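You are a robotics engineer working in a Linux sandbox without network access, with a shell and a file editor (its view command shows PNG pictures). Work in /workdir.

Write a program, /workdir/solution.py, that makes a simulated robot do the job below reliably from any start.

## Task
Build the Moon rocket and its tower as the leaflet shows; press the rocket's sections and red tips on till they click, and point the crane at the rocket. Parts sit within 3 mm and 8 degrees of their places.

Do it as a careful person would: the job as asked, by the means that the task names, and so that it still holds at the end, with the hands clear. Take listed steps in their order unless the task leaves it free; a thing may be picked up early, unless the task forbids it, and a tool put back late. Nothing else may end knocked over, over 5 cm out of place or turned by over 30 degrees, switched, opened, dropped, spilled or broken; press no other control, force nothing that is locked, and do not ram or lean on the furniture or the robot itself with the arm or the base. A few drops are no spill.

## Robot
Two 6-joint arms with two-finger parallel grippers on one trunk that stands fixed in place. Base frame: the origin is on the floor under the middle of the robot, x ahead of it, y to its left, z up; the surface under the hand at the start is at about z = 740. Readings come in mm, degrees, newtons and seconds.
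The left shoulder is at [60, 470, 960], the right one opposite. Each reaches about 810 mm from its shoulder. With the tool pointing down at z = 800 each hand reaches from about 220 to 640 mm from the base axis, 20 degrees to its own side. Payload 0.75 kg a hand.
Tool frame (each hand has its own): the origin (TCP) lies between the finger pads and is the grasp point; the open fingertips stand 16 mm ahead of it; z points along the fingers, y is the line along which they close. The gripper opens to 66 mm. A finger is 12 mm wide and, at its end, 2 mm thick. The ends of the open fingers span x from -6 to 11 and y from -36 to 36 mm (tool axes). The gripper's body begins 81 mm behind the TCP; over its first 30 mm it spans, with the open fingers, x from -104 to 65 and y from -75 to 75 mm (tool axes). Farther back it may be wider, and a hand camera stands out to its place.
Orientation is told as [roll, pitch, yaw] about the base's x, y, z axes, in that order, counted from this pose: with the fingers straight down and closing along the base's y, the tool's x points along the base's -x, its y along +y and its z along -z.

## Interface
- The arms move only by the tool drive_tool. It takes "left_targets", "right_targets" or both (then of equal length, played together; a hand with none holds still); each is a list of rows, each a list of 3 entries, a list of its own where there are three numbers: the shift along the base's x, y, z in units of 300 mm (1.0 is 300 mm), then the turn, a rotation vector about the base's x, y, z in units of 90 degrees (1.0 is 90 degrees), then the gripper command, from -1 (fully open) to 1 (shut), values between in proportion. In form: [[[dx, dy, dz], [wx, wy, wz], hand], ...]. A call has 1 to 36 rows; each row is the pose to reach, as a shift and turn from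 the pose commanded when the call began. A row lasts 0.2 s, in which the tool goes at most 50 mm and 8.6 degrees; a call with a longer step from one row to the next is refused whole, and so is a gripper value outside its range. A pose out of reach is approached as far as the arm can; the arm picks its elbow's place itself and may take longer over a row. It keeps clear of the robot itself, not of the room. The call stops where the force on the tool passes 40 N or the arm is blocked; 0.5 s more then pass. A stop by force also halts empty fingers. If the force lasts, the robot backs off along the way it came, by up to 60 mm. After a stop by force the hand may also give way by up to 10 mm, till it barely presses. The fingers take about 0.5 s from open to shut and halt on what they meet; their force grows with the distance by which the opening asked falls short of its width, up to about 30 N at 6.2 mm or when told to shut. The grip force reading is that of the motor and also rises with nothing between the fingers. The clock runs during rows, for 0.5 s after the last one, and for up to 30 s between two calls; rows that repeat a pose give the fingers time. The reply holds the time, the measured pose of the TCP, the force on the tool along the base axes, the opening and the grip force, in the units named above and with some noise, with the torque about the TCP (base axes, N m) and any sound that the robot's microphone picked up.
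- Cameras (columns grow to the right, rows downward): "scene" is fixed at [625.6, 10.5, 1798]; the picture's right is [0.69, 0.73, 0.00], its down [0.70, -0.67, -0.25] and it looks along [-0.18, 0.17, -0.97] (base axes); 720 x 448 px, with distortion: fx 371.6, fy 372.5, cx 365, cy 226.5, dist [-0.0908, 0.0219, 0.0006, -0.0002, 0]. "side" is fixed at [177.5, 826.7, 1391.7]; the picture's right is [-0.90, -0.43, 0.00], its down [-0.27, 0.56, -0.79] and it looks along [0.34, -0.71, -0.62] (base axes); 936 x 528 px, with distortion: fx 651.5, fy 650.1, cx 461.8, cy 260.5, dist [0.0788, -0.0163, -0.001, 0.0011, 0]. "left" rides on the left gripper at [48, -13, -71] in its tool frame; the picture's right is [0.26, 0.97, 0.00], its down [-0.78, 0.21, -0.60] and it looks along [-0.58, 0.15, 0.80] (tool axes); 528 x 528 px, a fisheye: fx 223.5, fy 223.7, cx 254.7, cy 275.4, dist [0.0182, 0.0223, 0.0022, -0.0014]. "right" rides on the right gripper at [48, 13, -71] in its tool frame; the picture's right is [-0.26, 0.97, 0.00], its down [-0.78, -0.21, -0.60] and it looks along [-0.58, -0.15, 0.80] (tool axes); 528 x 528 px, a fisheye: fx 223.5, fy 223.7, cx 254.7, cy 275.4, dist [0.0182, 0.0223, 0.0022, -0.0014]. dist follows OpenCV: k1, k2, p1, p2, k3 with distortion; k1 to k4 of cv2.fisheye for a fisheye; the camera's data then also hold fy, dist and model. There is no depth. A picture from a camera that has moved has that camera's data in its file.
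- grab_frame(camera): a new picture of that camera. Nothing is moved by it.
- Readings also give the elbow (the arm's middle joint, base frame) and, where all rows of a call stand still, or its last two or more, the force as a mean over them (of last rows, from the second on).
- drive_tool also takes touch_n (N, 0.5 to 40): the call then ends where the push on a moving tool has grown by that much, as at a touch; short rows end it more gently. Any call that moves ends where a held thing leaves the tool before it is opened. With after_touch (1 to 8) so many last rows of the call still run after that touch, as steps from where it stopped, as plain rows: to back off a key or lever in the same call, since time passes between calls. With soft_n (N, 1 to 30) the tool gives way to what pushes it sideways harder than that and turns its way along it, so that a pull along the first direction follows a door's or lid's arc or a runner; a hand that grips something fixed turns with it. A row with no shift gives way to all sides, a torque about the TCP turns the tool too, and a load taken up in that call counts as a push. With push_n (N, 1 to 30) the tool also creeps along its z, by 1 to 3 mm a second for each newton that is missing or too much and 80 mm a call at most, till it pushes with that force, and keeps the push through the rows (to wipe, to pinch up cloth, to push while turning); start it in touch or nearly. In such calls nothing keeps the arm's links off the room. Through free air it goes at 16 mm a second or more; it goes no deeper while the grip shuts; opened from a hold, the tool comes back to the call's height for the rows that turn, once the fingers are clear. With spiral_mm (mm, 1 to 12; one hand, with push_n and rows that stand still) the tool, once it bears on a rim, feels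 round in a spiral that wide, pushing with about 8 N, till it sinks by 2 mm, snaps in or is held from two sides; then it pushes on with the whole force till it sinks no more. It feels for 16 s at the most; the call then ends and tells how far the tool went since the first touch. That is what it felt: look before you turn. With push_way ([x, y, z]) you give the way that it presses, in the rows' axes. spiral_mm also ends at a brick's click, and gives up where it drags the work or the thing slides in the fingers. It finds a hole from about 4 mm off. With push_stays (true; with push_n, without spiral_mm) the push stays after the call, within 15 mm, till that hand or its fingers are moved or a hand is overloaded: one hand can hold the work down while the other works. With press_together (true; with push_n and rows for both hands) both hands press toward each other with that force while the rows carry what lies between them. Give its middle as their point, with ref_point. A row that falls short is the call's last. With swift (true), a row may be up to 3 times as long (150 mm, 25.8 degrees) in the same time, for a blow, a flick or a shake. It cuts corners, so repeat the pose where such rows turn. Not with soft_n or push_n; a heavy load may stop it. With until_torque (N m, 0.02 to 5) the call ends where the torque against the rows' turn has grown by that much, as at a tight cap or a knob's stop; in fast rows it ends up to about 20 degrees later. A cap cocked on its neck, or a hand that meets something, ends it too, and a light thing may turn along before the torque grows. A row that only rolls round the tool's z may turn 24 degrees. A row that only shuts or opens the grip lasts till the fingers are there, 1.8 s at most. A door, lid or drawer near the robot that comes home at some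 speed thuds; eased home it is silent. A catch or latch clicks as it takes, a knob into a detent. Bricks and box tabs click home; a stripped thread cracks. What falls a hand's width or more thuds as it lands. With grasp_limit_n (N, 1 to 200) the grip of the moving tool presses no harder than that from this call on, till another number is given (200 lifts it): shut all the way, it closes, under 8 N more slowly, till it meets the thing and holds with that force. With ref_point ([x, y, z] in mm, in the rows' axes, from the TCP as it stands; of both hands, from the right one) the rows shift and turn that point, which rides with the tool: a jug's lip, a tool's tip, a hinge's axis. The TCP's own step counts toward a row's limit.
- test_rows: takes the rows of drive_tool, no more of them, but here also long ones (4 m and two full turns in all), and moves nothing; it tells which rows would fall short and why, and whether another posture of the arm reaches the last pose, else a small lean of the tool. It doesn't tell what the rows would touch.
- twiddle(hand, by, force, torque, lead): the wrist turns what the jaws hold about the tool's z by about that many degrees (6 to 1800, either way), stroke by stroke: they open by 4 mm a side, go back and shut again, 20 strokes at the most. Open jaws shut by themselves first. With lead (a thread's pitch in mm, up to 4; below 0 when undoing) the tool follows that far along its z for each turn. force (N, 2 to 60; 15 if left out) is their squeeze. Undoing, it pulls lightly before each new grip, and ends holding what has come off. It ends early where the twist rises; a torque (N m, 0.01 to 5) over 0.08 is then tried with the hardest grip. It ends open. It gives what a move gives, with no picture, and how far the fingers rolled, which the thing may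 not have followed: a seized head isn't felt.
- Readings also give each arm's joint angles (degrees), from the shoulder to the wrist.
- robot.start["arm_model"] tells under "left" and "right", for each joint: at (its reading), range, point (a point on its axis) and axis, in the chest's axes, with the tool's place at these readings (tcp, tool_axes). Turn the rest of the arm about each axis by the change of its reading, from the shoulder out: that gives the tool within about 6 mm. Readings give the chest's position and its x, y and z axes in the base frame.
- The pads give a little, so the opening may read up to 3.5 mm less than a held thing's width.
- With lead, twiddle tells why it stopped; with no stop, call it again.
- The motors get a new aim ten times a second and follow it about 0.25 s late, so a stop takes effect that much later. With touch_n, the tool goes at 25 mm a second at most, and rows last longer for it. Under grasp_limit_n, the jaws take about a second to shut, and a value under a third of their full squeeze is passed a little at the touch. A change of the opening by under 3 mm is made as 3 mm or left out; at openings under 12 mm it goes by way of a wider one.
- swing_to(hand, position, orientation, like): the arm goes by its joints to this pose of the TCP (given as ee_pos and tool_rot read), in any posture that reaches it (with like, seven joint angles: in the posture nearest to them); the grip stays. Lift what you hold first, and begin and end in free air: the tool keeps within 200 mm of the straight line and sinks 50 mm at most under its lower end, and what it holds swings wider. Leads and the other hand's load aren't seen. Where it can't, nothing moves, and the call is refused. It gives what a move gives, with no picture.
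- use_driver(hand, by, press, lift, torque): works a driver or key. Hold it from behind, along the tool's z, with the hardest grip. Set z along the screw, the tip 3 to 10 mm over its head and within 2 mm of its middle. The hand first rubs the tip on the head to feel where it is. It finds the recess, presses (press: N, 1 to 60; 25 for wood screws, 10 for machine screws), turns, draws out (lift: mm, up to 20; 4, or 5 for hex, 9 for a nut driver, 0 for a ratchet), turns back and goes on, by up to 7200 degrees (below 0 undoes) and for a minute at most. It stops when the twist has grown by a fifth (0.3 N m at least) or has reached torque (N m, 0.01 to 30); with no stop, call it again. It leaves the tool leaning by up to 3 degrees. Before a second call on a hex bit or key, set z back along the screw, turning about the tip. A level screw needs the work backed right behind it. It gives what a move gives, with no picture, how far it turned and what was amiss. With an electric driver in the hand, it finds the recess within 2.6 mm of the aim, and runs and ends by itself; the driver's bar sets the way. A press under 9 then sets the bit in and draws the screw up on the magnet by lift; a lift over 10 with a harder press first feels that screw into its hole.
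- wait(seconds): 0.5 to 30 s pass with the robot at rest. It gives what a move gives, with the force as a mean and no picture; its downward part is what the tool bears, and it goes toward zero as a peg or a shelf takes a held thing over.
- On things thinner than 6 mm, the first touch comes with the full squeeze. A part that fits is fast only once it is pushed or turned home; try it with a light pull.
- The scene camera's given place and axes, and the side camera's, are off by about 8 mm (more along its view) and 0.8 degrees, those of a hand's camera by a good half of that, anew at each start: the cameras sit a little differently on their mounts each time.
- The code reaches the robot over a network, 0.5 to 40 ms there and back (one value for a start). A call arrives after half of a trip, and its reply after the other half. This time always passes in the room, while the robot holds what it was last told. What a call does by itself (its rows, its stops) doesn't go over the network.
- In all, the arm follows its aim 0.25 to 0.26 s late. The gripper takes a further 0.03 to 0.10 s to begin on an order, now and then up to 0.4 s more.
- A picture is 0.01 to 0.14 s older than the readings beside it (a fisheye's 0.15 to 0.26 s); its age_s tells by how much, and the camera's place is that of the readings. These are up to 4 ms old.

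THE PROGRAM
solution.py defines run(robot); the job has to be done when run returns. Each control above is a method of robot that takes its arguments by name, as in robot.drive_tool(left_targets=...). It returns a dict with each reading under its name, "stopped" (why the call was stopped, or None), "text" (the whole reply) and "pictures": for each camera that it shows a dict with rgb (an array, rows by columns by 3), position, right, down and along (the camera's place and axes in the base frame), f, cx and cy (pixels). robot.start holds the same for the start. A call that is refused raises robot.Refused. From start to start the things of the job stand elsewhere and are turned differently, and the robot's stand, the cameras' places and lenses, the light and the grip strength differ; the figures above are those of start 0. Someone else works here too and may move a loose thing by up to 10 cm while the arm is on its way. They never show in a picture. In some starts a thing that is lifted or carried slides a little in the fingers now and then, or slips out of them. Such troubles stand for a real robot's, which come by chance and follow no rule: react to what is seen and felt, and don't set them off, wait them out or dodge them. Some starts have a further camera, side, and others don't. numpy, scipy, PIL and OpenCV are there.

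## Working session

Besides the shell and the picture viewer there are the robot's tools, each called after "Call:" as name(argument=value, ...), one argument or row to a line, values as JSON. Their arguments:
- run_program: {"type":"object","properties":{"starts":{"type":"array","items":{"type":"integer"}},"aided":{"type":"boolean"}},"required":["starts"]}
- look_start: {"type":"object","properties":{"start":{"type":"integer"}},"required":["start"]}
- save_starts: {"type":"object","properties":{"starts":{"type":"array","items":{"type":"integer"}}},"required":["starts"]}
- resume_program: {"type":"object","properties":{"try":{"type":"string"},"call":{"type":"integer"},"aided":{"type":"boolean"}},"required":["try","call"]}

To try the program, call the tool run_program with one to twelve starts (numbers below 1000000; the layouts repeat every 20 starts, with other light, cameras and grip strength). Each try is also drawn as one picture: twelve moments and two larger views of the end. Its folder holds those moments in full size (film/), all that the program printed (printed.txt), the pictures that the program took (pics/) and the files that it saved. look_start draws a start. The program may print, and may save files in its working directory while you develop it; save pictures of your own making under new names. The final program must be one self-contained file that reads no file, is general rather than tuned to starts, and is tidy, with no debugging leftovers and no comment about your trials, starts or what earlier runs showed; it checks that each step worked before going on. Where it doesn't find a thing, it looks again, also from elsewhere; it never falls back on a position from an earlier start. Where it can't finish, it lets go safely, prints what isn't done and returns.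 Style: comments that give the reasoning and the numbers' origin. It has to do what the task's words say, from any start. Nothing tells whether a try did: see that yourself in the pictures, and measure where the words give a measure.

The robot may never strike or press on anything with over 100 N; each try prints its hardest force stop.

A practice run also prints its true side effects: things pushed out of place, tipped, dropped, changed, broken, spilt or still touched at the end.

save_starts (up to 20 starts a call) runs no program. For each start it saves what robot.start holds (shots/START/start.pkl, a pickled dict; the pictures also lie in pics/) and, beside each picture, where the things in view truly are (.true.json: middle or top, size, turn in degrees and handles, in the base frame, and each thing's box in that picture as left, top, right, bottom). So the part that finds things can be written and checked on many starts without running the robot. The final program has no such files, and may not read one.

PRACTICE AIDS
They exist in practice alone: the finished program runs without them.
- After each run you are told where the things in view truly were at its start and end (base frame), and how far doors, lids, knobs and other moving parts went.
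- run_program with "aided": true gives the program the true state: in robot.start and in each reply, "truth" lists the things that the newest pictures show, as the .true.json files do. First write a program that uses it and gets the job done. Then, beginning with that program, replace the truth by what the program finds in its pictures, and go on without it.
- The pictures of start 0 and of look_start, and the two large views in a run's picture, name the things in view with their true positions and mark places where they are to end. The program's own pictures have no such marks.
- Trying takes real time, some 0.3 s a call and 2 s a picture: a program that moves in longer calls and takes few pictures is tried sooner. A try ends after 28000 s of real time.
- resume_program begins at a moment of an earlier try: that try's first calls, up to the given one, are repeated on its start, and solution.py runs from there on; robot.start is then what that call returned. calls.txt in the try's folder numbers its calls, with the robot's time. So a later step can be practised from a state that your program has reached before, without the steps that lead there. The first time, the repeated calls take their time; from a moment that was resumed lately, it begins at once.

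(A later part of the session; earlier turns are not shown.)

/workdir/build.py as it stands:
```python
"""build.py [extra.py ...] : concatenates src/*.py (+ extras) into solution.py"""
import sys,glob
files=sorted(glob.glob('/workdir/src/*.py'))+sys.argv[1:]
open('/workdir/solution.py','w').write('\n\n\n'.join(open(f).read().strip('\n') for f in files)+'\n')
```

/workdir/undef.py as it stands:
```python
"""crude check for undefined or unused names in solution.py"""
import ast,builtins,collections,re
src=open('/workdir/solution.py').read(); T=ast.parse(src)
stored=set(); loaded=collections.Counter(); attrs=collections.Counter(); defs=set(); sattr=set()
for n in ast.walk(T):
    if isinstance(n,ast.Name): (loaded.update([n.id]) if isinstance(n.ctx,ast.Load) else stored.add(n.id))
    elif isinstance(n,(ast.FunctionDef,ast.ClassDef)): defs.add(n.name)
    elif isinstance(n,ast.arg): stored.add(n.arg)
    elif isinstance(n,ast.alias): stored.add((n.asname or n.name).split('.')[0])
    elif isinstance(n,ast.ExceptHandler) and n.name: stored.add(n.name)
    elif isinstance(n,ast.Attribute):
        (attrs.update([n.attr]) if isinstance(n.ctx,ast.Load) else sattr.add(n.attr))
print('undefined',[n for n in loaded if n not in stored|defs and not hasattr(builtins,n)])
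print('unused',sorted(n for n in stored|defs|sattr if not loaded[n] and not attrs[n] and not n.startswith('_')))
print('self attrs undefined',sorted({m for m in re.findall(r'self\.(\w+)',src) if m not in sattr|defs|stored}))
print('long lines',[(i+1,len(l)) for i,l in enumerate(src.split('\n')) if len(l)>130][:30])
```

```bash
cd /workdir && cat src/k_build.py
```

```text
# ------------------------------------------------------------------ building

class Builder(Surveyor):
    ROUNDS = 12  # carries and mishaps that one step may take before the job is given up
    HARDEST = 36  # N; push fits take up to about 25, and the joints' friction some more

    def __init__(self, robot):
        super().__init__(robot)
        self.groups = leaflet_steps()
        self.origin = None  # where the held part was taken from
        self.arranged = np.eye(4)  # where the pad was when its place was last judged
        self.shaken = False  # whether there is a sign that something built has come apart

    def heard(self, word):
        return sum(sound.count(word) for sound in self.sounds)

    def lose(self, part, why):
        if part not in self.lost:
            self.lost.append(part)
        return Mishap(f"the {part.name} {why}")

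    # -------------------------------------------------------------- the pad

    def arrange_pad(self):
        """Draws the empty pad a little nearer or turns it, if a place on it is all but out of both hands' reach.

        It is moved no more than need be, and stays well within the 50 mm and 30 degrees that the task allows."""
        def costs(place):
            pad = Body("pad", self.pad.shape, place)
            return rehearse(list(self.outlines.values()), pad, self.trays, self.loose, self.obstacles)

        def clear(place):
            skin = apply(place, self.pad.shape.skin(10))
            return all(body.distance(skin).min() > 8 for body in self.things + self.obstacles if body is not self.pad)

        here = self.pad.T
        best = costs(here), here
        # 7 is the cost of a second carry and an awkward posture, 11 that of a third carry as well.
        for bearable, far, angle in (7, 28, 20), (11, 42, 24):
            if best[0].max() > bearable:
                ways = [(0, 0), (-1, 0), (-0.6, 0.8), (-0.6, -0.8)]
                places = [shift(far * x, far * y) @ here @ turn("z", yaw) for x, y in ways for yaw in (0, angle, -angle)][1:]
                rival = min(((costs(place), place) for place in places if clear(place)), key=lambda way: norm(way[0]), default=best)
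                best = rival if norm(rival[0]) < norm(best[0]) - 1 else best
        if best[1] is not here:
            self.draw_pad(best[1])
        self.arranged = self.pad.T

    def draw_pad(self, place):
        """Slides the pad over the table by the rocket's square peg, which is 18.2 mm wide."""
        holds = [shift(ROCKET_X) @ on_tiptoe(turn("z", heading) @ turn("y", -tilt) @ TOOL_DOWN, PAD_TOP + 2.5)
                 for heading in range(45, 360, 90) for tilt in (0, 12, 24, 34, 43)]
        ends = np.array([shift(z=40) @ self.pad.T, place])
        arm, hold = min(itertools.product(self.arms, holds), key=lambda way: strain(way[0], ends @ way[1]).sum() + way[1][2, 2] * 3)
        self.work_with(arm)
        arm.opening = 36
        self.travel(arm, shift(z=40) @ self.pad.T @ hold)
        for height in (14, 0):
            self.look(self.shoot(arm))
            if self.pad in self.lost:
                raise Mishap("the pad has been moved")
            self.move(arm, shift(z=height) @ self.pad.T @ hold, 5, rest=2, free=height > 0)
        self.correct(arm, self.pad.T @ hold, 1.5, 3)
        self.grip(arm, 0)
        grasp, gripped = inverse(self.pad.T) @ arm.T, 14 < arm.width < 22
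        if gripped:
            self.move(arm, place @ grasp, 3, rest=2, free=False)
            drawn = arm.T @ inverse(grasp)
            self.pad.T = self.arranged = upright(*drawn[:2, 3], TABLE_Z, yaw_of(drawn))
        self.grip(arm, 36)
        self.move(arm, shift(z=40) @ arm.T, 5)
        self.loosen(self.pad, 5)
        self.scout(arm, self.pad.T[:3, 3], self.VIEWS[1:3], (24, 9, 3), 2000)
        if not gripped or self.pad in self.lost:
            raise Mishap("the pad didn't come along")

    # -------------------------------------------------------------- taking a part

    def sight(self, arm, part, doubt):
        """Makes sure that a loose part is still about where it was, and refines its pose."""
        before = part.local
        share, count = self.look(self.shoot(arm), {part: resting_spread(part, doubt)}, (8 + 3 * doubt, 4), 600).seen(part)
        if share < self.MISSED and count > 25:
            part.local = before
            raise self.lose(part, "isn't where it was")

    def recognise(self, arm, part):
        """Takes a first near look at a part, and at those round it.

        From afar a fin, or a part that lies, looks much the same at several headings, so these are all tried."""
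        picture, before = self.shoot(arm), part.T
        share = self.look(picture, {part: resting_spread(part, 3)}, (17, 4), 600).seen(part)[0]
        rivals, middle = [(share + 0.03, part.T)], shift(*apply(before, self.finders[part.name].centre))
        for angle in range(30, 360, 30) if lies(part) else [180] * (part.name == "fin"):
            part.T = middle @ turn("z", angle) @ inverse(middle) @ before
            fit = Fit([picture], self.things, [part], {part: resting_spread(part, 3)}, None, (17, 4), 600)
            rivals.append((fit.seen(part)[0], part.T))
        share, part.T = max(rivals, key=lambda rival: rival[0])
        if share < self.FOUND:
            part.T = before
            raise self.lose(part, "isn't where it was")
        if norm(gap(before, part.T)[3:]) > np.radians(25):
            raise Mishap(f"the {part.name} faces another way")
        self.check_on_others(picture, part)
        if any(body in self.loose and norm(body.T[:2, 3] - part.T[:2, 3]) < 200 for body in self.lost):
            raise Mishap(f"something near the {part.name} has been moved")

    def holds(self, arm):
        """The pads give by up to 3.5 mm, and empty fingers shut to about nothing."""
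        return abs(arm.width + 1.5 - KINDS[arm.held.name].width) < 5 and arm.width > 1.2

    def inspect(self, arm, doubt, base=None):
        """Makes sure that the part is still in the fingers, and finds how it sits there and where its base is."""
        part, picture = arm.held, self.shoot(arm)
        if not self.holds(arm):
            raise Mishap(f"the {part.name} isn't in the fingers")
        before = part.local
        for size, reach, guesses, least in (doubt, (9, 3), 300, self.FOUND), (7, (30, 9, 3), 3000, self.MISSED):
            # The pads let it slide between them and swivel about their line, but little else.
            free = {part: spread_about(arm.T @ GRIP_POINT, part.T, size, 0.3, size, 0.4, 1.5 * size, 0.4)}
            # A built part stands a little off its place, by the play of all joints below it.
            fit = self.look(picture, {**free, **({base: spread(0.4, 0.4, 0.2)} if base else {})}, reach, guesses)
            if fit.seen(part)[0] > least or fit.seen(part)[1] < 15:
                return fit
            part.local = before
        raise Mishap(f"the {part.name} has shifted in the fingers")

    def take(self, part, leg):
        arm, kind = leg.arm, KINDS[part.name]

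        def above(height):
            return leaned(arm, shift(0, 0, height) @ part.T @ leg.hold, part.T[:3, 3] + (0, 0, height))

        part.T = part.T @ leg.spin
        arm.opening = kind.opening
        self.travel(arm, above(leg.rise + 25))
        self.recognise(arm, part)
        self.move(arm, above(leg.rise), 8, rest=2)
        self.sight(arm, part, 1)
        self.correct(arm, above(leg.rise), (kind.opening - kind.width) / 5, 4)
        try:
            self.move(arm, above(1), 5, rest=2, free=False, touch_n=14)
            # Friction may keep the hand up to 6 mm high; a fingertip that lands on the part keeps it 11 or more.
            if arm.T[2, 3] > above(9)[2, 3]:
                raise self.lose(part, "was in the fingers' way")
            self.sight(arm, part, 0.6)
        except Mishap:
            self.move(arm, shift(0, 0, leg.rise) @ arm.T, 5, free=False)
            raise
        self.correct(arm, above(0), 1.5)
        self.grip(arm, 0, kind.force)
        if part.parent in self.trays:  # the light tray follows a part that the fingers pull aside, above all a fin
            self.loosen(part.parent, 3 if part.name == "fin" else 1.5)
        self.origin, arm.held = part.T, part
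        part.attach(arm)
        # Shutting has centred the part between the fingers and squared it to them.
        miss = gap(inverse(leg.hold @ GRIP_POINT), inverse(GRIP_POINT) @ part.local)
        swivel = GRIP_POINT @ pose(axes=rotation((0, miss[4], 0))) @ inverse(leg.hold @ GRIP_POINT)
        grip = (leg.hold @ GRIP_POINT)[:3, 3]
        part.local = shift(*(apply(part.local, grip) - apply(swivel, grip)) * (1, 0, 1)) @ swivel
        if not self.holds(arm):
            self.release(arm, self.origin, None, leg.rise)
            raise self.lose(part, "wasn't gripped")
        self.move(arm, leaned(arm, shift(0, 0, 20) @ arm.T, part.T[:3, 3] + (0, 0, 20)), 5, rest=2)
        self.inspect(arm, 1.2)

    # -------------------------------------------------------------- putting it down

    def let_go(self, arm, T, parent):
        """Opens the fingers; the part is then taken to be at T."""
        part, arm.held = arm.held, None
        self.grip(arm, KINDS[part.name].opening)
        part.attach(parent)
        part.T = T

    def release(self, arm, T, parent, rise):
        """Lets go of the part and lifts the fingers clear of it."""
        self.let_go(arm, T, parent)
        self.move(arm, leaned(arm, shift(0, 0, rise) @ arm.T, T[:3, 3] + (0, 0, rise)), 5, rest=2)

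    def price(self, arm, place, rise):
        """How awkward it is to bring the held part down to a pose as it now sits in the fingers (inf: impossible)."""
        part, outline = arm.held, self.outlines[arm]
        tools = [shift(0, 0, height) @ place @ inverse(part.local) for height in (3, rise)]
        others = [body for body in self.things + self.obstacles if body is not part]
        room = min(outline.room(arm.angles(tool), KINDS[part.name].opening, others) for tool in tools)
        return strain(arm, np.array(tools)).max() + 8 * (1 - min(room, 1)) ** 2 if room > outline.LEAST / 2 else np.inf

    def set_down(self, arm, spot, rise):
        part = arm.held

        def above(height):
            return leaned(arm, shift(0, 0, height) @ spot @ inverse(part.local), spot[:3, 3] + (0, 0, height))

        self.travel(arm, above(25))
        with contextlib.suppress(Mishap):  # it is lowered till it bears, however it sits
            self.inspect(arm, 2.5)
        self.move(arm, above(5), 6)
        self.correct(arm, above(5), 2, 1)
        self.move(arm, above(-2), 1.5, free=False)
        self.press(arm, above(0), 8, lambda: part.T[2, 3] < spot[2, 3] + 1)
        self.release(arm, pose((*part.T[:2, 3], spot[2, 3]), spot[:3, :3]), None, rise)
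        self.settle_on_floor(part)
        self.sight(arm, part, 1.5)

    def put_away(self, arm):
        """Frees a hand after a mishap, by setting its part down where that is easiest."""
        part, kind = arm.held, KINDS[arm.held.name]
        if not self.holds(arm):
            floor = floor_under(self.landmarks, part.T[None, :2, 3])[0][0]
            self.release(arm, upright(*part.T[:2, 3], floor), None, 10)
            self.lose(part, "has slipped out")
            return
        others = [body for body in self.things + self.obstacles if body is not part]
        spots = [rest.T @ spin for rest in resting_places(self.landmarks, others, kind) for spin in kind.spins]
        spots += [self.origin] * (part.name != "fin")  # a fin might miss its narrow holder
        spots.sort(key=lambda spot: strain(arm, spot @ inverse(part.local)) + norm(spot[:3, 3] - part.T[:3, 3]) / 300)
        rise = kind.shape.high[2] + 22 - inverse(part.local)[2, 3]
        spot = next((spot for spot in spots[:300] if self.price(arm, spot, rise) < 6), self.origin)
        self.set_down(arm, spot, max(rise, 35))

    def mount(self, leg):
        """Brings the held part onto its peg or into its slot, presses it home and lets go."""
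        arm, part, step = leg.arm, leg.arm.held, leg.station.step
        base, offset = step.ground(self.pad), np.zeros(2)

        def seat(aside=0.0):
            return base.T @ shift(aside) @ step.local @ leg.end_spin

        def above(height, aside=0.0):
            place = shift(*offset, height) @ seat(aside)
            return leaned(arm, place @ inverse(part.local), place[:3, 3])

        def height():
            return part.T[2, 3] - seat()[2, 3]

        def entered():
            # That is deeper than the bevels of peg and socket allow for a miss. A catch holds a part up to 4 mm high.
            return height() < max(step.entry - 3.2, 4.1)

        def look(doubt):
            fit = self.inspect(arm, doubt, base if step.base else None)
            if self.pad in self.lost:
                raise Mishap("the pad has been moved")
            if step.base and self.missed(fit, base):
                self.shaken = True
                raise Mishap(f"the {step.base.title} isn't in its place")

        self.sounds.clear()
        self.travel(arm, above(step.entry + 25, step.aside))
        look(2.5)
        if self.price(arm, seat(), step.entry + 8) == np.inf:
            raise Mishap(f"the {part.name} sits too far askew in the fingers")
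        self.move(arm, above(step.entry + 4, step.aside), 6, rest=2)
        # A tall part sways in the fingers when it is stirred, and with its foot hidden its lean is seen a degree or two off.
        # So each further try also lands it a little ahead of the seat or behind it.
        for ahead, *radii in (0, 1.2), (-1.5, 1.2, 2.2), (1.5, 1.2, 2.2), (-3, 1.5, 2.8), (3, 1.5, 2.8), (0, 1.8, 3.5):
            look(0.8)
            offset[:] = ahead * np.cross(arm.T[:3, 1], (0, 0, 1))[:2]
            self.correct(arm, above(step.entry + 3.5), 0.9, 3)
            self.move(arm, above(step.entry - 6), 1.5, free=False)
            self.press(arm, above(0), 8, entered)
            for radius in radii:
                if not entered():
                    self.stir(arm, above(step.entry - 1), radius, 6)
                    self.press(arm, above(0), 8, entered)
            if entered() and height() > 4.1:
                self.move(arm, above(0), 2.5, free=False)
                self.press(arm, above(0), 16, lambda: height() < 3.5)
            # The fits are loose: what is left of the way, the part slides by its own weight.
            if entered() and height() < 5.5:
                # A part that lands on its peg's rim can swivel in the fingers, which feels as if it had gone in.
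                self.inspect(arm, 3)
                if lean_of(part.T) < 9:
                    break
            self.move(arm, above(step.entry + 6), 3, rest=2, free=False)
        else:
            raise Mishap(f"the {step.title} didn't find its seat")
        self.loosen(self.pad, 0.7)
        tool = above(0)
        self.let_go(arm, seat(), base)
        if step.clicks:
            self.press_home(arm, part, tool)
        self.move(arm, leaned(arm, shift(0, 0, leg.end_rise) @ tool, part.T[:3, 3] + (0, 0, leg.end_rise)), 5, rest=2)
        self.confirm(arm, part, step)

    def clicked(self):
        """Whether the part has clicked, and any joint below that the jerk popped open has clicked shut again."""
        return self.heard("snap") + self.heard("click") > self.heard("pop")

    def press_home(self, arm, part, tool):
        """Presses a part on till it clicks: with the fingertips on its shoulder, since the pads slide at 15 N or so."""
        kind = KINDS[part.name]
        height, opening = kind.neck
        play = max(kind.shape.distance(np.array([(0, opening / 2, height + 3.5)]))[0], 0)
        stance = on_tiptoe(inverse(part.T) @ tool, height)

        def poised(clear):
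            place = shift(0, 0, clear) @ part.T
            return leaned(arm, place @ stance, place[:3, 3])

        for _ in range(5):
            if self.clicked():
                break
            self.move(arm, poised(3.5), 5, rest=2)
            if self.missed(self.look(self.shoot(arm), {part: spread(0.5, 0.5, 0.5)}), part):
                break
            self.correct(arm, poised(3.5), 1.2, 3)
            self.grip(arm, opening, kind.force)
            if play:
                self.correct(arm, poised(3.5), 1.5)
                self.move(arm, poised(-1.5), 1.5, free=False)
            # Pushing down from wherever the fingertips have landed bends the stack least, unless they hold its neck aside.
            aside = (inverse(arm.T) @ poised(0))[1, 3]
            line = arm.T @ shift(y=aside - np.clip(aside, -play, play))
            # A wider shoulder forgives more. Fingers that have squeezed themselves up a tip's cone would slide off it.
            if norm((line - poised(0))[:2, 3]) < 1.5 + 0.07 * opening and arm.T[2, 3] < poised(7)[2, 3]:
                self.press(arm, line, self.HARDEST, lambda: self.clicked() or arm.T[2, 3] < poised(-7.5)[2, 3])
            self.grip(arm, kind.opening)

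    def confirm(self, arm, part, step):
        """Looks whether a part that was let go is in its place; if not, it counts as loose again.

        From above, a picture tells a height only to some 7 mm; the finer test was the one by touch."""
        seat = part.local
        share, count = self.look(self.shoot(arm), {part: spread(1, 1, 3, 1, 1)}, (14, 3), 600).seen(part)
        if count > 25 and share < self.MISSED:
            raise self.lose(part, "isn't in its place")
        if step.clicks and self.clicked():
            step.fast = True
        elif gap(seat, part.local)[2] > 10:
            raise Mishap(f"the {step.title} isn't home")
        part.local, step.part = step.local, part
        self.loose.remove(part)

    # -------------------------------------------------------------- the whole job

    def audit(self):
        """Looks the built parts over. One that is gone counts as loose again, and so does what stood on it."""
        middle = self.pad.T[:3, 3]
        pictures = self.scout(self.nearest_arm(middle), middle, ((330, -30, 25), (330, 30, 25)))
        self.sounds.clear()
        self.shaken, gone = self.pad in self.lost, []
        if self.shaken:
            raise Mishap("the pad has been moved")
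        for step in itertools.chain(*self.groups):
            if step.part:
                fit = Fit(pictures, self.things, [step.part], {step.part: spread(1, 1, 1)}, None, (5, 3))
                fit.undo()
                if self.missed(fit, step.part) or step.base in gone:
                    gone.append(step)
                    self.loose.append(step.part)
                    self.lost.append(step.part)
                    step.part, step.fast = None, False
        if gone:
            raise Mishap(f"the {gone[0].title} isn't in its place any more")

    def advance(self, steps, chance):
        """Makes one carry toward any of these steps."""
        if not any(part.name == steps[0].name for part in self.loose):
            self.search([steps[0].name], self.pad.T[:3, 3])
        _, leg, part = next_carry(list(self.outlines.values()), self.landmarks, self.things + self.obstacles, self.loose,
                                  [step.station(self.pad) for step in steps], chance)
        if leg is None:
            raise self.lose(part, "can't be brought to its place by either hand")
        self.work_with(leg.arm)
        self.take(part, leg)
        if leg.station.step:
            self.mount(leg)
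        else:
            self.set_down(leg.arm, leg.station.T @ leg.end_spin, leg.end_rise)

    def free_hands(self):
        for arm in self.arms:
            if arm.held:
                self.put_away(arm)

    def due(self):
        """The steps that may come next."""
        return next(filter(None, ([step for step in group if step.part is None] for group in self.groups)), [])

    def build(self):
        rounds, surveyed = collections.Counter(), False
        for arm in self.arms:
            self.take_command(arm)
        while True:
            task = tuple(self.due())
            rounds[task] += 1
            if rounds[task] > self.ROUNDS:
                raise Mishap("one step has failed too often")
            try:
                self.free_hands()
                # When a step keeps failing, one part may have been taken for another.
                surveyed &= rounds[task] != self.ROUNDS // 2
                if not surveyed:
                    self.survey()
                    surveyed = True
                self.recover()
                if self.shaken or self.heard("thud") or not self.due():
                    self.audit()
                if not self.due():
                    return
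                if not self.built() and rounds[task] < 5 and norm((self.pad.T - self.arranged)[:3, 3]) > 15:
                    self.arrange_pad()
                self.advance(self.due(), 0.4 * max(rounds[task] - 3, 0))
            except (Mishap, self.robot.Refused) as mishap:
                print(f"Trying again: {mishap}.")

    def withdraw(self):
        """Sets down what is held and takes both hands clear, as far as that can be done."""
        for action in [self.free_hands] + [functools.partial(self.park, arm) for arm in self.arms]:
            with contextlib.suppress(Mishap, self.robot.Refused):
                action()


def run(robot):
    builder = Builder(robot)
    try:
        builder.build()
    except Mishap as mishap:
        print(f"Giving up: {mishap}.")
    builder.withdraw()
    undone = [step.title + (" (no click was heard)" if step.part else "")
              for step in itertools.chain(*builder.groups) if step.part is None or step.clicks and not step.fast]
    print("Not done: " + ", ".join(undone) if undone else "The rocket and its tower are built.")
```

```bash
cd /workdir && cat ed.py && python build.py && python undef.py && awk 'length>120' solution.py | wc -l && awk 'length>126 {print FILENAME": "FNR": "$0}' src/*.py | cut -c1-190
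```

```text
def sub(f,a,b):
    s=open('/workdir/'+f).read(); assert s.count(a)==1,(f,a,s.count(a)); open('/workdir/'+f,'w').write(s.replace(a,b))
def between(f,a,b,new):
    """replaces from a up to (not including) b; b=None: to the end"""
    s=open('/workdir/'+f).read(); assert s.count(a)==1,(f,a,s.count(a)); i=s.index(a); j=len(s) if b is None else s.index(b,i+1); open('/workdir/'+f,'w').write(s[:i]+new+s[j:])
undefined []
unused ['least_squares']
self attrs undefined []
long lines [(661, 132), (1330, 136), (1377, 135), (1479, 134), (1730, 132), (1753, 134), (1884, 132), (1895, 132)]
50
src/c_models.py: 99:     "second": Shape(lathe((0, 25.1), (8.6, 25.1, "white"), (13.2, 25.1, "orange"), (44.4, 25.1, "white"), (56.6, 17.6, "white"))
src/c_models.py: 101:     "third": Shape(lathe((0, 17.5), (7, 17.5, "black"), (28.1, 17.5, "white"), (39.6, 12.6, "white")) + round_peg(39.6, 47.4, 7),
src/c_models.py: 103:     "capsule": Shape(lathe((0, 12.5), (17.6, 12.5, "mirror"), (27.3, 7.4, "mirror", "steel")) + round_peg(27.3, 33.9, 3.7, 0.5)),
src/d_vision.py: 203:             self.edges = [Edges(picture, bodies, wanted, spacing=3.0 if pixels < 8 else 5.0) for picture in pictures if wanted]
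src/d_vision.py: 241:                                         * np.array([body in bodies for body in edges.bodies])[edges.owner] for edges in self.edges])
src/h_find.py: 22:         near = self.valid & (cast(former, self.eye, self.rays)[1] < 0) & np.all((spots > WORK_AREA[0]) & (spots < WORK_AREA[1]), axis=1)
src/h_find.py: 66:         column, row = np.moveaxis(np.clip(self.picture.project(points) / 2, 0, np.array(self.size[::-1]) - 1).astype(int), -1, 0)
src/h_find.py: 69:         return self.gain[paints, at], facing * (self.picture.focal / distance) ** 2 * (distance < self.depth[at] + 12) * self.valid[at]
src/h_find.py: 137:             steps = self.random.normal(size=(40, 3)) * (size, size, 40 * size / self.shape.radius) * (np.arange(40) > 0)[:, None]
src/h_find.py: 154:         for rests, headings, bonus in (([shift(*-self.centre[:2])], self.headings, 0.08), (self.rests, range(0, 360, ROUND), 0)):
src/h_find.py: 156:             for score, T in sorted((candidate for candidate in found if candidate[0] > 0), key=lambda candidate: -candidate[0]):
src/h_find.py: 171:     free = spread_about(shift(*middle[:3, 3]), part.T, doubt, doubt, 0.1 * lean, lean, lean, doubt * min(80 / part.shape.radius, 2.5))
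src/j_survey.py: 25:         self.finders = {name: Finder(name, kind.shape, range(0, kind.period, ROUND), kind.period) for name, kind in KINDS.items()}
src/j_survey.py: 192:             fit = Fit(near, self.things, [tray], {tray: spread(10, 10, yaw=3), **dict.fromkeys(near, play)}, None, (30, 9, 3), 2000)
src/j_survey.py: 215:                     Fit([view.picture], self.things, self.things, {view.picture: spread(0.7, 0.7, 0.7, 0.15, 0.15, 0.15)}, None, (3,))
src/k_build.py: 43:                 rival = min(((costs(place), place) for place in places if clear(place)), key=lambda way: norm(way[0]), default=best)
src/k_build.py: 54:         arm, hold = min(itertools.product(self.arms, holds), key=lambda way: strain(way[0], ends @ way[1]).sum() + way[1][2, 2] * 3)
```

```bash
cd /workdir && cp -r src old/src_037b && awk 'length>120 {print substr(FILENAME,5,1)":"FNR":"$0}' src/*.py; python -c "import black" 2>&1; python -c "import autopep8" 2>&1;  python -c "import yapf" 2>&1
```

```text
b:146:            grid = np.array(list(itertools.product(*(np.linspace(a, b, 2 + int((b - a) / spacing)) for a, b in ranges))))
c:35:        solids.append(Hull(apply(turn("z", yaw), [(x, side * (along - 11), z) for x, z in rim for side in (-1, 1)]), paint))
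c:52:    neck = [(x, y, z) for y in (-2.33, 2.33) for x, z in ((18.4, 0), (30.12, 0), (30.12, 32.2), (28.1, 34.22), (18.4, 34.22))]
c:59:    plate = [(x, y, z) for y in (-1.9, 1.9) for x, z in ((-23.1, 0), (27.1, 0), (27.1, 16.9), (5.2, 33.2), (-23.1, 33.2))]
c:93:    "first": Shape(lathe((0, 25.1), (75.7, 25.1, "white"), (80.4, 25.1, "mirror", "white")) + round_peg(80.4, 89.3, 11.9)),
c:99:    "second": Shape(lathe((0, 25.1), (8.6, 25.1, "white"), (13.2, 25.1, "orange"), (44.4, 25.1, "white"), (56.6, 17.6, "white"))
c:101:    "third": Shape(lathe((0, 17.5), (7, 17.5, "black"), (28.1, 17.5, "white"), (39.6, 12.6, "white")) + round_peg(39.6, 47.4, 7),
c:103:    "capsule": Shape(lathe((0, 12.5), (17.6, 12.5, "mirror"), (27.3, 7.4, "mirror", "steel")) + round_peg(27.3, 33.9, 3.7, 0.5)),
c:104:    "escape": Shape(lathe((0, 7.4), (11.2, 7.4, "orange")) + lathe((11.2, 5.8), (23.9, 5.8, "white"), (32.5, 1.2, "orange"))),
d:42:        lens = np.array([[self.focal, 0, self.data["cx"]], [0, self.data.get("fy", self.focal), self.data["cy"]], [0, 0, 1]])
d:44:        flat = undistort(pixels.reshape(-1, 1, 2).astype(float), lens, np.array(self.data.get("dist", np.zeros(5)), float))
d:77:        self.contrast, self.slack, self.weight = np.zeros((sum(sizes), 3)), np.ones((sum(sizes), 2)), np.ones(sum(sizes))
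d:95:        self.pixels, ahead, beside = self.picture.project(self.points + 0.1 * np.stack([0 * tangent, tangent, self.side]))
d:132:            rates = rates + np.c_[self.across, np.cross(self.points - thing.T[:3, 3], self.across)] @ sigma * sign[:, None]
d:203:            self.edges = [Edges(picture, bodies, wanted, spacing=3.0 if pixels < 8 else 5.0) for picture in pictures if wanted]
d:215:            blurs = np.hypot(np.r_[np.geomspace(widest, finest, 6 + int(pixels) // 2), finest, finest][:, None], 0.7 * doubt)
d:220:                trials = np.random.default_rng(0).normal(size=(guesses, len(self.x))) * np.linspace(0, 1.3, guesses)[:, None]
d:241:                                        * np.array([body in bodies for body in edges.bodies])[edges.owner] for edges in self.edges])
e:173:        count = int(max(norm(rates[:, :3]).max() / 28, np.degrees(max(norm(rates[:, 3:]).max(), abs(step).max())) / 5.5)) + 1
g:165:            self.costs[:, k][(self.tools[..., 2, :3] @ corners.T).min(-1) + self.tools[..., 2, 3] < TABLE_Z + 6] = np.inf
g:262:        rests = resting_places(landmarks, [body for body in bodies if body is not part], kind, part.T if lies(part) else None)
g:301:        options.append((min(room(fine) / 2.4, room(up[1:] + down[:-1] + across[:1]) / 0.8), up + across + across[-1:] + down))
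h:22:        near = self.valid & (cast(former, self.eye, self.rays)[1] < 0) & np.all((spots > WORK_AREA[0]) & (spots < WORK_AREA[1]), axis=1)
h:43:        """A paint's log likelihood. Its hue may be bleached, or tinted by the ground; shade darkens it at little cost."""
h:45:        own, tint = 0.2 * np.sqrt(slack) * PAINT_LOG[paint] @ HUE_PLANE, 0.12 * slack * (PAINT_LOG @ HUE_PLANE)[self.paint]
h:66:        column, row = np.moveaxis(np.clip(self.picture.project(points) / 2, 0, np.array(self.size[::-1]) - 1).astype(int), -1, 0)
h:69:        return self.gain[paints, at], facing * (self.picture.focal / distance) ** 2 * (distance < self.depth[at] + 12) * self.valid[at]
h:137:            steps = self.random.normal(size=(40, 3)) * (size, size, 40 * size / self.shape.radius) * (np.arange(40) > 0)[:, None]
h:147:                           {body: resting_spread(body, 0.05 * self.shape.radius + 1.5)}, None, (9, 4, 3), 300).seen(body)
h:154:        for rests, headings, bonus in (([shift(*-self.centre[:2])], self.headings, 0.08), (self.rests, range(0, 360, ROUND), 0)):
h:156:            for score, T in sorted((candidate for candidate in found if candidate[0] > 0), key=lambda candidate: -candidate[0]):
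h:171:    free = spread_about(shift(*middle[:3, 3]), part.T, doubt, doubt, 0.1 * lean, lean, lean, doubt * min(80 / part.shape.radius, 2.5))
i:27:    boosters = [Step("booster", "booster", None, shift(ROCKET_X + side * BOOSTER_OFFSET, 0, PAD_TOP), 11.9, aside=side * 7)
i:38:    return [[tail], fins, [first], boosters, tips, [ring], [second], [third], [capsule], [escape], [lower], [upper], [crane]]
j:13:    KIT = "first second tail tower tower booster booster ring third crane tip tip fin fin fin fin capsule escape".split()
j:25:        self.finders = {name: Finder(name, kind.shape, range(0, kind.period, ROUND), kind.period) for name, kind in KINDS.items()}
j:74:            goal = upright(x, y, TABLE_Z + height + higher, bearing(way) + heading) @ turn("y", -tilt - ahead) @ TOOL_DOWN
j:138:        """Pictures of a spot from several sides. Each keeps its place beside the nearest landmark as that is refined."""
j:172:                    body, share = self.finders[name].find([view], spots[spots[:, 0] > 480] if name == "leaflet" else spots,
j:192:            fit = Fit(near, self.things, [tray], {tray: spread(10, 10, yaw=3), **dict.fromkeys(near, play)}, None, (30, 9, 3), 2000)
j:201:        """Looks for loose parts at spots in pictures of the hands, and returns the names of those that weren't found."""
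j:215:                    Fit([view.picture], self.things, self.things, {view.picture: spread(0.7, 0.7, 0.7, 0.15, 0.15, 0.15)}, None, (3,))
j:261:            pictures += self.scout(arm, self.pad.T[:3, 3], ((210, 35, 25), (210, -35, 20)), (24, 9, 3), 2000, self.trays)
k:42:                places = [shift(far * x, far * y) @ here @ turn("z", yaw) for x, y in ways for yaw in (0, angle, -angle)][1:]
k:43:                rival = min(((costs(place), place) for place in places if clear(place)), key=lambda way: norm(way[0]), default=best)
k:54:        arm, hold = min(itertools.product(self.arms, holds), key=lambda way: strain(way[0], ends @ way[1]).sum() + way[1][2, 2] * 3)
k:82:        share, count = self.look(self.shoot(arm), {part: resting_spread(part, doubt)}, (8 + 3 * doubt, 4), 600).seen(part)
k:255:        # A tall part sways in the fingers when it is stirred, and with its foot hidden its lean is seen a degree or two off.
k:313:            # Pushing down from wherever the fingertips have landed bends the stack least, unless they hold its neck aside.
k:362:        _, leg, part = next_carry(list(self.outlines.values()), self.landmarks, self.things + self.obstacles, self.loose,
Traceback (most recent call last):
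  File "<string>", line 1, in <module>
    import black
ModuleNotFoundError: No module named 'black'
Traceback (most recent call last):
  File "<string>", line 1, in <module>
    import autopep8
ModuleNotFoundError: No module named 'autopep8'
Traceback (most recent call last):
  File "<string>", line 1, in <module>
    import yapf
ModuleNotFoundError: No module named 'yapf'
```

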